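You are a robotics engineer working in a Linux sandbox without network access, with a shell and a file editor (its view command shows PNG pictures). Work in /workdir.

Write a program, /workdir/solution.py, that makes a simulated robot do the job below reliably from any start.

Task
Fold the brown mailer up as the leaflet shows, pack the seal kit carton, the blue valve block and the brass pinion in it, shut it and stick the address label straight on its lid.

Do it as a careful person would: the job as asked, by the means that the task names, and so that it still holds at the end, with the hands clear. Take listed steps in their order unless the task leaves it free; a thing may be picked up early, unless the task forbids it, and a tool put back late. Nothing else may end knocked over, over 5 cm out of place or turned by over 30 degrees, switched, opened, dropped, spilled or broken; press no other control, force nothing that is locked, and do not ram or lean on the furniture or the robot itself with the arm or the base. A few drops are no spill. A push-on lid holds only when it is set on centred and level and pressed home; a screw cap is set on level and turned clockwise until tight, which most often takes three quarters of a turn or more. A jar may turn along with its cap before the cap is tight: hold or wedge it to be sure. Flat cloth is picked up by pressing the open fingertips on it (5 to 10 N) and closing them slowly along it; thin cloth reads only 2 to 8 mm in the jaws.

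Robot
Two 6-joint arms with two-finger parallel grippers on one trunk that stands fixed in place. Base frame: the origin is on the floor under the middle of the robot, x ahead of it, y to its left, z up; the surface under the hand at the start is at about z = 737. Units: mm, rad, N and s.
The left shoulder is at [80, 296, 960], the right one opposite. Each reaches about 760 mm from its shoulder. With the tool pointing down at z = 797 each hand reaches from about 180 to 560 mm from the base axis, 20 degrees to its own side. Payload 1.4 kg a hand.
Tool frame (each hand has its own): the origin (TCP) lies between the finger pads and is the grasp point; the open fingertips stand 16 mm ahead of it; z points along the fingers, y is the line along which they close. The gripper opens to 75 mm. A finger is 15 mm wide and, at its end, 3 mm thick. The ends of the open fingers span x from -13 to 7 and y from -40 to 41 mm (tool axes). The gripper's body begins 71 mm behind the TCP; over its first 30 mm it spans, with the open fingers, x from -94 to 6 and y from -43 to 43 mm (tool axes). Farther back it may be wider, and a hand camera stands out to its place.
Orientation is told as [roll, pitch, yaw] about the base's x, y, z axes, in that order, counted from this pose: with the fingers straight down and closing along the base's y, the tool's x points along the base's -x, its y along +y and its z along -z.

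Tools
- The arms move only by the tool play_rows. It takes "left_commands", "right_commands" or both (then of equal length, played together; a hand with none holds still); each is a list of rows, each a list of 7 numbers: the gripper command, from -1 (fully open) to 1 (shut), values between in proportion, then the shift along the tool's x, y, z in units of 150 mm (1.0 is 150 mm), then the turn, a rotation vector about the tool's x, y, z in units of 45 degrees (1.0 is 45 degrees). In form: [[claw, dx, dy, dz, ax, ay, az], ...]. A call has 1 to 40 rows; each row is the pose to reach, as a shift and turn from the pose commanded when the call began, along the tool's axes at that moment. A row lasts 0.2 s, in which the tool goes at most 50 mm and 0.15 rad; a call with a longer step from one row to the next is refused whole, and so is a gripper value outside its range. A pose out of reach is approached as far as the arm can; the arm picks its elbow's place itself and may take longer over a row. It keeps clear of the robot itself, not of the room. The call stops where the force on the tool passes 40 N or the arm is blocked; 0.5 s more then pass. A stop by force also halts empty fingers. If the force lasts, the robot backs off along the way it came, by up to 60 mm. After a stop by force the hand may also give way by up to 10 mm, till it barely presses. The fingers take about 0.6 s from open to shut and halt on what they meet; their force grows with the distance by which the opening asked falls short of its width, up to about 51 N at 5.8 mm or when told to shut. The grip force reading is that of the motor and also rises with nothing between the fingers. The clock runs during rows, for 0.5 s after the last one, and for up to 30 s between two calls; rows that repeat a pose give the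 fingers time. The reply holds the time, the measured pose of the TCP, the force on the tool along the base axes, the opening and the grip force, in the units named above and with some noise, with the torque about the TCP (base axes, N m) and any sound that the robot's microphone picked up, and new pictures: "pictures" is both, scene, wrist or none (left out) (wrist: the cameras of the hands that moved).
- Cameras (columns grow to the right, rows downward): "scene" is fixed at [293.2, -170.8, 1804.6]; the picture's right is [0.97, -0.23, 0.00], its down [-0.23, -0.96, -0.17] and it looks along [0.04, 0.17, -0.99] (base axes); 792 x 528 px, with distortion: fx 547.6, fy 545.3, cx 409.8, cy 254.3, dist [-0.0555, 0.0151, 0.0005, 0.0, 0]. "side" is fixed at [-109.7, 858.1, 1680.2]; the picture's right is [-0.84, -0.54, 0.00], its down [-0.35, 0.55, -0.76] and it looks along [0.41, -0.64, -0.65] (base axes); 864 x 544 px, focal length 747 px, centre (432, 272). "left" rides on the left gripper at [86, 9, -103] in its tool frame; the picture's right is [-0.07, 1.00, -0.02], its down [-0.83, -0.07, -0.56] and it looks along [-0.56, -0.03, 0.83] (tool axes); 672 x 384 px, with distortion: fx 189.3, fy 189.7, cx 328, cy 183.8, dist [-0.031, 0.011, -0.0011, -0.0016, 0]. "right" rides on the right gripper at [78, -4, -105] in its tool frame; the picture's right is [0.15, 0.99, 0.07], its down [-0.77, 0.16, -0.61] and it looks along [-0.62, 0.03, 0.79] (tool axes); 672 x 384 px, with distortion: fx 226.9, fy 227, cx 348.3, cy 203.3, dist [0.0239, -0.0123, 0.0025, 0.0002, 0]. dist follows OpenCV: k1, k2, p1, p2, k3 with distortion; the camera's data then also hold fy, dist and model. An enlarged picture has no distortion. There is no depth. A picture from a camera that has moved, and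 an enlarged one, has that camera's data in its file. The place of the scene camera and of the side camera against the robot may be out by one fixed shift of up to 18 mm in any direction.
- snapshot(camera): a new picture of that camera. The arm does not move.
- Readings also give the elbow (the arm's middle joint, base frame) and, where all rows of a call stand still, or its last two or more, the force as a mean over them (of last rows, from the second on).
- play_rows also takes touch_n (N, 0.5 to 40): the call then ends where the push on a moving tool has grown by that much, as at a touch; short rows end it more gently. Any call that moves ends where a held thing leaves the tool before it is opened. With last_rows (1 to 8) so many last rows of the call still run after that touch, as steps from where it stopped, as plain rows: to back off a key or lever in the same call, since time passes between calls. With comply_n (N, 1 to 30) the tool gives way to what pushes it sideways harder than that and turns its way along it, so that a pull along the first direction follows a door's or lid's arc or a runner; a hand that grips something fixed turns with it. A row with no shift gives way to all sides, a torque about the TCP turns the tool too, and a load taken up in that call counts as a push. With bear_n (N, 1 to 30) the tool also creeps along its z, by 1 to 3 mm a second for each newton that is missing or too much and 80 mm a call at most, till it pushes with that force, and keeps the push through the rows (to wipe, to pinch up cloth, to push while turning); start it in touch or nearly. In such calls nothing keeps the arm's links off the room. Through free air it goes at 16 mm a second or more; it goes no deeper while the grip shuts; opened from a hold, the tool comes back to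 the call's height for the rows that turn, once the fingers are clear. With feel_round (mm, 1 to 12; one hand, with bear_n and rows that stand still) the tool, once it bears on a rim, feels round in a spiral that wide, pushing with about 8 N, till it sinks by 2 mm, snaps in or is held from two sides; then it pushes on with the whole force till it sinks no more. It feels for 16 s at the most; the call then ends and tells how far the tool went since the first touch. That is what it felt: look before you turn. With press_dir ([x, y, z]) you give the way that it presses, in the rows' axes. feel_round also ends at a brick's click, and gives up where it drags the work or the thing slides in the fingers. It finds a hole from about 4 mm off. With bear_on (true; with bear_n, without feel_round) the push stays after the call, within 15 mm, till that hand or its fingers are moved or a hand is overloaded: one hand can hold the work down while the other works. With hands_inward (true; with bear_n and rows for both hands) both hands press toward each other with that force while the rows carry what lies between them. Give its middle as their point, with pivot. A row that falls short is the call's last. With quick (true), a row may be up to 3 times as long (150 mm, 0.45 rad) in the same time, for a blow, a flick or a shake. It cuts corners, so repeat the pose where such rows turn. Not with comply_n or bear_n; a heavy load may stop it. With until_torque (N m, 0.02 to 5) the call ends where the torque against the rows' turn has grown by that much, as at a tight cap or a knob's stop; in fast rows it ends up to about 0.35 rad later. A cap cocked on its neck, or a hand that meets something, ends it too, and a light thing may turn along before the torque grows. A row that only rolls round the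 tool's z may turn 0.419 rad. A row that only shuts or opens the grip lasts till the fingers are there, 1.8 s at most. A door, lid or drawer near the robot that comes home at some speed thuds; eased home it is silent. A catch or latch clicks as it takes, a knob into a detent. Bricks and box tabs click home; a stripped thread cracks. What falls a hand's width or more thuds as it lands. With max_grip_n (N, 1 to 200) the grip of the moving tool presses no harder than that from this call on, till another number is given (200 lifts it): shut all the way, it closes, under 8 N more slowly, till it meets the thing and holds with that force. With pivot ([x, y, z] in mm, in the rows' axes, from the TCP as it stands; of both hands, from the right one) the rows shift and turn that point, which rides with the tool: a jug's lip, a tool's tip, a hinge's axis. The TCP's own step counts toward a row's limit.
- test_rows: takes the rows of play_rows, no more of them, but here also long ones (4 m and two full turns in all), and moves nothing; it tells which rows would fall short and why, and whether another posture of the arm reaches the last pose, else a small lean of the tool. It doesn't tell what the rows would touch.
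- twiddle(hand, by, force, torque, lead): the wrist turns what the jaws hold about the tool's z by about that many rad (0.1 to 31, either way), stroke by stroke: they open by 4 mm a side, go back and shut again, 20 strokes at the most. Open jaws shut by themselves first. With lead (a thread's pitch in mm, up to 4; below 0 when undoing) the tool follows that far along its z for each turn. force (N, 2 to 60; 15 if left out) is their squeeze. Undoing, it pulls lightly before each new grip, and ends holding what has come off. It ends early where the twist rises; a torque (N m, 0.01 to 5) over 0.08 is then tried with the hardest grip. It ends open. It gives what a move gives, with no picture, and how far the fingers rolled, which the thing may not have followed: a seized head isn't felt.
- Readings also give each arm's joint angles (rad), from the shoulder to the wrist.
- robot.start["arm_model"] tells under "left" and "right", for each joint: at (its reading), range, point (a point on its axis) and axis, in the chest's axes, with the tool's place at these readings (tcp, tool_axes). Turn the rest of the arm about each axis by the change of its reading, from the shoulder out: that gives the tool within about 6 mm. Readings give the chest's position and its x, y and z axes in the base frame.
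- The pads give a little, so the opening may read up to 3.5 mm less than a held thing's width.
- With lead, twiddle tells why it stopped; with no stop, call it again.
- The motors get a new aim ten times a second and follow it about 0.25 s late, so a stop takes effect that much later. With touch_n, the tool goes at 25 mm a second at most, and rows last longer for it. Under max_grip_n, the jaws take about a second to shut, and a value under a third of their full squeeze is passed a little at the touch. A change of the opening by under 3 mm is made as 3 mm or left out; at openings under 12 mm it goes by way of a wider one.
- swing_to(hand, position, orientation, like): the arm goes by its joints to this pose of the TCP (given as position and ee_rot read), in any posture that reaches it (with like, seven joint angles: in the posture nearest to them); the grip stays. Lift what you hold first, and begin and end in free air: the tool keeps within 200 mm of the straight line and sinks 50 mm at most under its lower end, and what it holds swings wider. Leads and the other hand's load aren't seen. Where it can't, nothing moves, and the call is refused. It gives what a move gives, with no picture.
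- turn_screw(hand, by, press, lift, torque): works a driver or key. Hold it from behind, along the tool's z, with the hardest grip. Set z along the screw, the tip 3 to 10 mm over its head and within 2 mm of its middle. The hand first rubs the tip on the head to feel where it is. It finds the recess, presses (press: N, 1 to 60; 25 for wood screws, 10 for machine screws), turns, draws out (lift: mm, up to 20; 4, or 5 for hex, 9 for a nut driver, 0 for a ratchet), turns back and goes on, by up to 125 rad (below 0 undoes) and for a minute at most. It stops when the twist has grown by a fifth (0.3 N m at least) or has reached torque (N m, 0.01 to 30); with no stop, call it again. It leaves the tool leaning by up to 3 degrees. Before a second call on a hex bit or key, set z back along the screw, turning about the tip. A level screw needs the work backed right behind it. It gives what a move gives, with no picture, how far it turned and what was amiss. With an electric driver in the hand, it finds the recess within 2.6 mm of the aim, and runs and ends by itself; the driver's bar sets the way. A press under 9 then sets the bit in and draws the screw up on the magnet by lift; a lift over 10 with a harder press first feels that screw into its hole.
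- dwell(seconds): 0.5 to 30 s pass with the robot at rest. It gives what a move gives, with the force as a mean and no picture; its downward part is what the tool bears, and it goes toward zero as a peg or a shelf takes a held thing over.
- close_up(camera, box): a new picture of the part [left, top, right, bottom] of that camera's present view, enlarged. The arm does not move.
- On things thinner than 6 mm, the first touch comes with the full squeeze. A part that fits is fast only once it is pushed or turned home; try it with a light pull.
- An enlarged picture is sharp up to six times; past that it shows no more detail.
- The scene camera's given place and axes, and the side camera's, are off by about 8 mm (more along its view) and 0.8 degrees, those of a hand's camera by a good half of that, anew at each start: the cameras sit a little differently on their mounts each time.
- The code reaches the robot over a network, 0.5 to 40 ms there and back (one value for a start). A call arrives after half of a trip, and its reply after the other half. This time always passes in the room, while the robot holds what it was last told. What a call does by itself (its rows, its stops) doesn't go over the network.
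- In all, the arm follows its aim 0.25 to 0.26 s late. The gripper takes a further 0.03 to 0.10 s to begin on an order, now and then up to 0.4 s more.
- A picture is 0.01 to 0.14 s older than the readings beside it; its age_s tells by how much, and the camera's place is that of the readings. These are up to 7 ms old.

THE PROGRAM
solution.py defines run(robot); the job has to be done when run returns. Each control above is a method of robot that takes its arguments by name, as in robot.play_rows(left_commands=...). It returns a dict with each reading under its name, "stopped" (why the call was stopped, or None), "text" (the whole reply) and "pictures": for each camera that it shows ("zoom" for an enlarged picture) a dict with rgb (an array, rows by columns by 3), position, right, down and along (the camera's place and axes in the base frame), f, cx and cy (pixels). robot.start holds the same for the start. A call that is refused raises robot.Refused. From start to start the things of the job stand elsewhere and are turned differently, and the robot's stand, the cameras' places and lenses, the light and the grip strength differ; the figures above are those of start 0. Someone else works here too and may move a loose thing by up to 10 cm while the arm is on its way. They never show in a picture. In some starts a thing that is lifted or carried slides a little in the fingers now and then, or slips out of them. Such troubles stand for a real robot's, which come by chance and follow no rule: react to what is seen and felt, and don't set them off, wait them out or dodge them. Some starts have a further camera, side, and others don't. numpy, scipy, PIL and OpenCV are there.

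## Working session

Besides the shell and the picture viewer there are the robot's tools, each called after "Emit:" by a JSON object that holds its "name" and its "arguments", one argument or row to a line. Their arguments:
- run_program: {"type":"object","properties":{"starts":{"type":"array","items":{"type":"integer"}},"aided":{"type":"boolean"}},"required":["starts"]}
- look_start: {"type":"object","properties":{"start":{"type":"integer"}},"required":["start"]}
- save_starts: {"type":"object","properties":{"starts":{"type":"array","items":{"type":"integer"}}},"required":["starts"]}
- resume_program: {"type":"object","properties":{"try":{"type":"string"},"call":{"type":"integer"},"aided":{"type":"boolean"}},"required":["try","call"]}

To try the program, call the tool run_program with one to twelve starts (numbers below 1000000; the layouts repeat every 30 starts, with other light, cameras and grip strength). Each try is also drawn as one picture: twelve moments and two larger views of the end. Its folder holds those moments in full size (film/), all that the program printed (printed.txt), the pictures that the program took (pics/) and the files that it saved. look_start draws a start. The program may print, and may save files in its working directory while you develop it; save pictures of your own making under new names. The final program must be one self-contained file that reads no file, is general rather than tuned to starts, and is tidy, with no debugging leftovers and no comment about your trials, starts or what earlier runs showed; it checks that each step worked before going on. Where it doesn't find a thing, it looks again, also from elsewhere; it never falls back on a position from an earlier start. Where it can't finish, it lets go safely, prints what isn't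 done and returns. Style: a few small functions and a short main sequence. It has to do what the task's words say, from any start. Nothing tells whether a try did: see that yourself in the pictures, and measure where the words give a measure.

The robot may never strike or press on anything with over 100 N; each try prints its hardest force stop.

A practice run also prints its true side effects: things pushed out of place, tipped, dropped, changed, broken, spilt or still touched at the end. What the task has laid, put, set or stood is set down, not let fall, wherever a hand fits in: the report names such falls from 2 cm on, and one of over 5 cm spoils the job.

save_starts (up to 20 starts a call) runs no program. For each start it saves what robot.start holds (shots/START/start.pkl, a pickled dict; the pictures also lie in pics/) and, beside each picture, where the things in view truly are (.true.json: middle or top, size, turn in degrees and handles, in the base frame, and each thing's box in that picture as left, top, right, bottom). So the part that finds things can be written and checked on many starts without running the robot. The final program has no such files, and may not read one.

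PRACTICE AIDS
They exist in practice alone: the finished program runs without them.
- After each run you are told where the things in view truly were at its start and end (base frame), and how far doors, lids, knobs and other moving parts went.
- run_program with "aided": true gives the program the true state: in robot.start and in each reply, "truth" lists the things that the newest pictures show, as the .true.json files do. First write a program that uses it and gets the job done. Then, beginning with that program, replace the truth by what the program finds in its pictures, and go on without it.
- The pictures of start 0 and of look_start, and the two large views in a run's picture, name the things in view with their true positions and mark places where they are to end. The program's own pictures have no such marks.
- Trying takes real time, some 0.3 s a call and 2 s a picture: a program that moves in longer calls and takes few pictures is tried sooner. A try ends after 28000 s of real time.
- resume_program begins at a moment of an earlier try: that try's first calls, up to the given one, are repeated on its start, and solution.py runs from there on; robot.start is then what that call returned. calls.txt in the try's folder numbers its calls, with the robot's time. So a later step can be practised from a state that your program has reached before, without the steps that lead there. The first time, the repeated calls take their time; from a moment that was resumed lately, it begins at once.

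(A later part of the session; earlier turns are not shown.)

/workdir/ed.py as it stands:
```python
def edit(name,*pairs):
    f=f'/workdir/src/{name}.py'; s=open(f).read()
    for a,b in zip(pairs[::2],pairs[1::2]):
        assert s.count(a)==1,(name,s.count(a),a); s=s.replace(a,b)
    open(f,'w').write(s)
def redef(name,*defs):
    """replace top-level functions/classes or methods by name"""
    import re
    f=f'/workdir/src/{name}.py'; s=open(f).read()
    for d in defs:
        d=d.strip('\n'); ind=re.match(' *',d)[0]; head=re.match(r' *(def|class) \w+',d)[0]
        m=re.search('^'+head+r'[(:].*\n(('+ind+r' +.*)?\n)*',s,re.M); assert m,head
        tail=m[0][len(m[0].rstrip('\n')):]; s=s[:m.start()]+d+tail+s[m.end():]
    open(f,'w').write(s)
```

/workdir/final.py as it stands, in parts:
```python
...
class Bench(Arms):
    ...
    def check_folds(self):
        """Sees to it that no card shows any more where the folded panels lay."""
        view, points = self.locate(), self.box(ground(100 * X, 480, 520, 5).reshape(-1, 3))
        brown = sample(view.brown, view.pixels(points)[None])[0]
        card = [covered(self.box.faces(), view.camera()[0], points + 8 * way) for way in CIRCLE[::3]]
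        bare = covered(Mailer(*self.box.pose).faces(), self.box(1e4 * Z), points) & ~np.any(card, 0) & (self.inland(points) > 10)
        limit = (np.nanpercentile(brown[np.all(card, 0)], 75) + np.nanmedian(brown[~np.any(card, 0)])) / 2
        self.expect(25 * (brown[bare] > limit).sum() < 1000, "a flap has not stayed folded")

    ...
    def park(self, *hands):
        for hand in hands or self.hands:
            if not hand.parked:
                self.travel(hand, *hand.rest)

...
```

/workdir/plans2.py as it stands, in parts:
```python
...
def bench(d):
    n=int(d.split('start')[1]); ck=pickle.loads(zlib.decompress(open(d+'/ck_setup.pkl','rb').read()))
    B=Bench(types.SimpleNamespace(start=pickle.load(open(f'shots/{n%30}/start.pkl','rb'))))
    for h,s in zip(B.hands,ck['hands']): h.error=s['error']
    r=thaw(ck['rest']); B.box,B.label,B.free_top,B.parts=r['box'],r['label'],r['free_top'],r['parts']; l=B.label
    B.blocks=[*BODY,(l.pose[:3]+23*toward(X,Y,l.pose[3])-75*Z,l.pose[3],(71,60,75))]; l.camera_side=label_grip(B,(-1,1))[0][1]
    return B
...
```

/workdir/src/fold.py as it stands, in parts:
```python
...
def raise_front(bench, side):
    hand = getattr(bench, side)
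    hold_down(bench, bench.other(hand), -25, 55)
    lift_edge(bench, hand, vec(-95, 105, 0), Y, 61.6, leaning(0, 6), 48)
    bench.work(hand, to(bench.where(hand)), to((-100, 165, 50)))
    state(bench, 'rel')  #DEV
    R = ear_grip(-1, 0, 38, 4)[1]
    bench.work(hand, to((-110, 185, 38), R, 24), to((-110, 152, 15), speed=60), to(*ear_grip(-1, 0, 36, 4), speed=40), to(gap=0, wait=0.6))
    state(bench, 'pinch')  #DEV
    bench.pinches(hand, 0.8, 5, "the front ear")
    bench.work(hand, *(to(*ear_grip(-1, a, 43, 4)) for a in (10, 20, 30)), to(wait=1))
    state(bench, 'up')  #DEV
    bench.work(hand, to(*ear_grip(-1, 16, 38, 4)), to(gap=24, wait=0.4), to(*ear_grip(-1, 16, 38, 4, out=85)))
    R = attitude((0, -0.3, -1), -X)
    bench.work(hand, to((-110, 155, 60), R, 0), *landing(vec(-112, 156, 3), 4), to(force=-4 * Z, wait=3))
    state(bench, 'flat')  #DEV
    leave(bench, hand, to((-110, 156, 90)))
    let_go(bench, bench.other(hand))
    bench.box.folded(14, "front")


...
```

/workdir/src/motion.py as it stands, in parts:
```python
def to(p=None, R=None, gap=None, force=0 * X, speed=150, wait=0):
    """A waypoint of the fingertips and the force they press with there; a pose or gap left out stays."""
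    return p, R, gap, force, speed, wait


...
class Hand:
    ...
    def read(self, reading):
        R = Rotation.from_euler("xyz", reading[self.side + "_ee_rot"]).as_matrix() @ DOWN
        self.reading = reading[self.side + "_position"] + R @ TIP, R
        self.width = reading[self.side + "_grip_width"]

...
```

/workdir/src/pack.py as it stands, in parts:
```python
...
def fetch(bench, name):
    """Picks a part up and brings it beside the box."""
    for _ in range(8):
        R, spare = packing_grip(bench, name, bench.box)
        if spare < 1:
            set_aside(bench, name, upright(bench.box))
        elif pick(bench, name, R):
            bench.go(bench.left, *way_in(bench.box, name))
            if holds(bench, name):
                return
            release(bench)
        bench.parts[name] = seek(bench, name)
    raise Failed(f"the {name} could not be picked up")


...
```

Emit:
{"name": "resume_program", "arguments": {
  "try": "090_start98",
  "call": 248,
  "aided": true
}}

```text
start 98: the program ran to its end; ended at 572 s after 79 calls; force stops 0; side effects: none; picture: runs/093_start98/film.png
truly, at the start (base frame, mm): brown mailer middle [347.0, 216.0, 741.0], turned -86.0 degrees; seal kit carton middle [601.0, 447.0, 747.0], turned 86.0 degrees; brown mailer inside top [351.0, 216.0, 742.0], turned -86.0 degrees; blue valve block middle [457.0, 568.0, 747.0], turned -110.0 degrees; brass pinion middle [258.0, 573.0, 747.0], turned 55.0 degrees; address label middle [633.0, -50.0, 814.0], turned -107.0 degrees; brown mailer right front ear middle [255.0, 73.0, 741.0], turned to -0.0 degrees (shut 90.0, open 0.0); brown mailer right outer wall middle [357.0, 71.0, 741.0], turned to -0.0 degrees (shut 90.0, open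 0.0); brown mailer right wall top middle [360.0, 31.0, 741.0], turned to 0.0 degrees (shut 90.0, open 0.0); brown mailer right inner wall middle [363.0, -8.0, 741.0], turned to 0.0 degrees (shut 90.0, open 0.0); brown mailer front wall middle [244.0, 208.0, 741.0], turned to 0.0 degrees (shut 90.0, open 0.0); brown mailer left outer wall middle [336.0, 360.0, 741.0], turned to 0.0 degrees (shut 90.0, open 0.0); brown mailer right back ear middle [458.0, 88.0, 741.0], turned to 0.0 degrees (shut 90.0, open 0.0); brown mailer left front ear middle [235.0, 343.0, 741.0], turned to -0.0 degrees (shut 90.0, open 0.0); brown mailer left wall top middle [333.0, 400.0, 741.0], turned to 0.0 degrees (shut 90.0, open 0.0); brown mailer left inner wall middle [330.0, 439.0, 741.0], turned to 0.0 degrees (shut 90.0, open 0.0)
truly, at the end (base frame, mm): brown mailer middle [423.0, 44.0, 741.0], turned -85.0 degrees; seal kit carton middle [376.0, 561.0, 747.0], turned 37.0 degrees; brown mailer inside top [427.0, 45.0, 742.0], turned -85.0 degrees; blue valve block middle [457.0, 568.0, 747.0], turned -110.0 degrees; brass pinion middle [258.0, 573.0, 747.0], turned 55.0 degrees; address label middle [633.0, -50.0, 814.0], turned -107.0 degrees; brown mailer left lid wing middle [479.0, 174.0, 880.0], turned to -0.2 degrees (shut 90.0, open 0.0); brown mailer right lid wing middle [500.0, -74.0, 880.0], turned to 1.3 degrees (shut 90.0, open 0.0); brown mailer left wall top middle [414.0, 149.0, 815.0], turned to 79.5 degrees (shut 90.0, open 0.0); brown mailer right wall top middle [432.0, -60.0, 814.0], turned to 84.5 degrees (shut 90.0, open 0.0); brown mailer left front ear middle [377.0, 146.0, 776.0], turned to 89.6 degrees (shut 90.0, open 0.0); brown mailer right front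 ear middle [395.0, -64.0, 776.0], turned to 89.6 degrees (shut 90.0, open 0.0); brown mailer left outer wall middle [413.0, 152.0, 778.0], turned to 89.7 degrees (shut 90.0, open 0.0); brown mailer right outer wall middle [432.0, -64.0, 778.0], turned to 89.6 degrees (shut 90.0, open 0.0); brown mailer left inner wall middle [414.0, 145.0, 779.0], turned to 99.9 degrees (shut 90.0, open 0.0); brown mailer right inner wall middle [432.0, -57.0, 779.0], turned to 94.9 degrees (shut 90.0, open 0.0)
truly, parts that move: brown mailer right front ear turns from 90 (shut) to 0 (open) degrees: -0 at the start, -0 to 90 on the way, 89.6 at the end; brown mailer right outer wall turns from 90 (shut) to 0 (open) degrees: -0 at the start, -6.7 to 90.3 on the way, 89.6 at the end; brown mailer right wall top turns from 90 (shut) to 0 (open) degrees: 0 at the start, -1.4 to 99.4 on the way, 84.5 at the end; brown mailer right inner wall turns from 90 (shut) to 0 (open) degrees: 0 at the start, -1 to 108.9 on the way, 94.9 at the end; brown mailer front wall turns from 90 (shut) to 0 (open) degrees: 0 at the start, 0 to 89.6 on the way, 89.3 at the end; brown mailer left outer wall turns from 90 (shut) to 0 (open) degrees: 0 at the start, -9.1 to 90.3 on the way, 89.7 at the end; brown mailer right back ear turns from 90 (shut) to 0 (open) degrees: 0 at the start, 0 to 91.6 on the way, 89.6 at the end; brown mailer left front ear turns from 90 (shut) to 0 (open) degrees: -0 at the start, -0 to 89.8 on the way, 89.6 at the end
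```

```bash
cd /workdir && d=$(ls -dt runs/* | head -1); echo $d; sed -n '/^\[91/,/^== rollR/p' $d/log.txt | sed 's/  */ /g; s/ F[-0-9.,]* N/ N/g' | cut -c1-170; ./sm $(basename $d)
```

```text
runs/093_start98
[91] 457 l=(-40,228,162 e -0,2,-2 w30 N2) r=(37,-108,44 e -9,2,-5 w2 N8) box=381,197,742,-21,0 BW=91
[tip] 458 r=(37,-113,44 e -9,2,-5 w2 N8) box=380,196,752,-21,6 ROW=6
[edge] 463 l=(2,224,12 e -2,11,-3 w50 N12) r=(34,-110,42 e -6,-0,-3 w2 N5) LIW=-2 LOW=-7 LWT=-3
[lift] 465 l=(-3,199,80 e 3,3,2 w50 N14) r=(35,-115,42 e -7,4,-3 w2 N5) box=377,192,750,-19,5 LIW=12 LOW=9 LWT=13
[tip] 466 l=(-3,190,82 e 3,12,-0 w50 N4) r=(38,-112,43 e -10,5,-5 w2 N11) box=377,193,742,-19,0 LOW=22 RBE=90 ROW=1
[level] 471 l=(55,93,128 e -45,-35,-50 w6 N20) r=(39,-113,43 e -11,7,-4 w2 N7) box=393,191,741,-26,0 LBE=90 LIW=-12 LLW=-2 LOW=90 RBE=84
[in] 476 l=(41,143,45 e -16,-46,-23 w28 N9) r=(40,-122,43 e -12,15,-4 w2 N9) box=399,183,741,-29,0 LIW=6 LOW=28 LWT=80 RBE=82
[sq] 478 l=(33,138,63 e -5,-33,-10 w3 N5) r=(54,-128,44 e -26,22,-5 w2 N9) box=402,170,742,-25,1 LIW=0 LOW=41 LWT=59 RBE=88
[tip] 482 l=(-41,229,160 e 1,1,0 w30 N3) r=(45,-125,43 e -17,14,-4 w2 N9) box=397,181,749,-26,4 RBE=84 ROW=4
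[edge] 488 l=(1,208,13 e -1,26,-4 w50 N4) r=(36,-104,43 e -9,-6,-4 w2 N9) box=378,202,756,-17,8 LOW=46 LWT=38 RBE=91 ROW=8
[lift] 489 l=(-5,175,79 e 5,27,2 w50 N5)
[tip] 490 r=(38,-103,44 e -10,-3,-5 w2 N7) box=378,202,746,-18,3 LOW=52 ROW=3
[level] 495 l=(7,52,77 e 3,7,1 w0 N4) r=(38,-107,44 e -10,0,-5 w2 N6) box=380,198,741,-20,0 LFE=90 LIW=10 LOW=90 LWT=84 RBE=89 ROW=0
[in] 500 l=(27,95,25 e -2,2,-3 w28 N4) r=(38,-109,44 e -10,2,-5 w2 N8) box=386,197,741,-22,0 LIW=69 LWT=92 RBE=86
[sq] 502 l=(24,102,28 e 4,3,4 w8 N3) box=384,196,741,-22,0 LIW=110 LWT=70
[22] 506 l=(28,100,24 e -0,5,-4 w9 N18) LIW=100 LWT=80 heard: click, click
 loc k4 0.78 [400. 190. -21.] err [-0.1 0.4 0.4] F=88 B=90 L=-0 RFE=85 RBE=85
 stray 500
[rollL done] 514 l=(-53,229,161 e -0,1,-1 w29 N6) r=(-58,-232,152 e 9,2,8 w30 N3) box=391,195,741,-21,0 FW=87 LLW=0
== rollR call 301
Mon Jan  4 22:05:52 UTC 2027
# runs/093_start98: == carton call 327, drags 0, lifts 3, presses 3
NOTE 2 11 right hand : row 2 (row 2: joint 4 at its end (1 is at the shoulder); short by 4.0 mm and 0.105 rad)
```

```bash
cd /workdir && grep -h "stray" runs/08[67]*/log.txt runs/090*/log.txt | awk '{print $2}' | sort -n | tail -8 | tr '\n' ' '; grep -h "  loc k" runs/08[67]*/log.txt runs/090*/log.txt | awk '{print $3}' | sort -n | uniq -c | head -14 | tr '\n' ' '; python3 - <<'E'
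exec(open('/workdir/ed.py').read())
edit('fold','to((-110, 185, 38), R, 24), to((-110, 152, 15), speed=60)','to((-110, 179, 46), R, 44), to((-110, 146, 23), speed=60)')
edit('bench','.sum() < 1000','.sum() < 1500')
edit('pack','''    """Picks a part up and brings it beside the box."""
''','''    """Picks a part up and brings it beside the box."""
    bench.park(bench.right)
''')
E
./mk; export OMP_NUM_THREADS=1 OPENBLAS_NUM_THREADS=1; time python3 plans2.py
```

```text
400 400 400 475 500 500 550 2750       1 0.04       1 0.06       8 0.32       4 0.33       1 0.47       1 0.48       5 0.49       2 0.50       1 0.65       2 0.70       2 0.71       2 0.72       2 0.73       3 0.75 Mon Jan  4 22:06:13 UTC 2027
0 L8 (390,80,-5) 10b 13a 13 13 9 11 12a 9 (430,20,0) 38 38 38 9 13 26
1 L27 (390,20,5) 10a 13a 13 13 7 13 11a 17 24 24 25 (430,0,0) 10 (450,0,15) 6 32
2 L19 (340,40,-20) 6b (340,40,-30) 5d (320,60,-5) 7 4 7 7 7c (420,20,0) 17 39 39 40 8 (440,40,15) 5 30
3 L13 (390,0,-5) 10b 16a 16 17 17 12 11a 11 28 33 35 (420,-20,-5) 8 12 23
4 L53 (400,0,0) 5a 23a 35 35 12 11 7a 21 33 33 39 8 13 36
5 L37 (400,0,-5) 14b 22a 29 29 16 (390,20,0) 17 12a 7 31 31 34 7 (430,20,15) 6 24
6 L10 (360,80,-15) 9b 7d (340,60,-5) 14 10 14 14 14c (420,0,0) 16 34 37 39 9 13 25
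7 L9 (350,0,-25) 9b 8d (340,0,0) 10 10 10 10 10c (420,-20,-5) 27 35 43 42 8 13 22
8 L8 (390,180,10) 16a 16a 16 16 (310,160,-5) 11 11 (310,140,-5) 3c (420,0,0) 16 35 35 35 10 8 30
9 L13 (380,100,-10) 14b 13a 14 16 10 15 8a (440,0,-5) 26 36 41 38 6 (450,20,15) 8 35
10 L49 (400,0,0) 5a 23a 35 35 12 13 9a 16 31 31 36 6 (430,0,15) 7 29
11 L13 (390,20,-5) 10b 18a 25 25 19 14 11a 12 29 34 37 (410,-20,-5) 7 12 26
12 L16 (360,40,-15) 10b 7d 10 7 10 10 10c (420,0,-25) 8 (420,-20,-5) 30 30 30 9 13 22
13 L15 (390,60,-5) 9b 13a 13 13 9 12 11a (430,20,0) 29 38 38 39 8 (440,20,15) 7 31
14 L46 (370,60,-10) 9b 8d 10 10 10 10 10b (400,60,-10) 9 (430,20,0) 39 39 41 9 (450,40,15) 6 36
Still running in the background as job /tmp/bash_jobs.1000/010030f673a1 (pid 2930).
```

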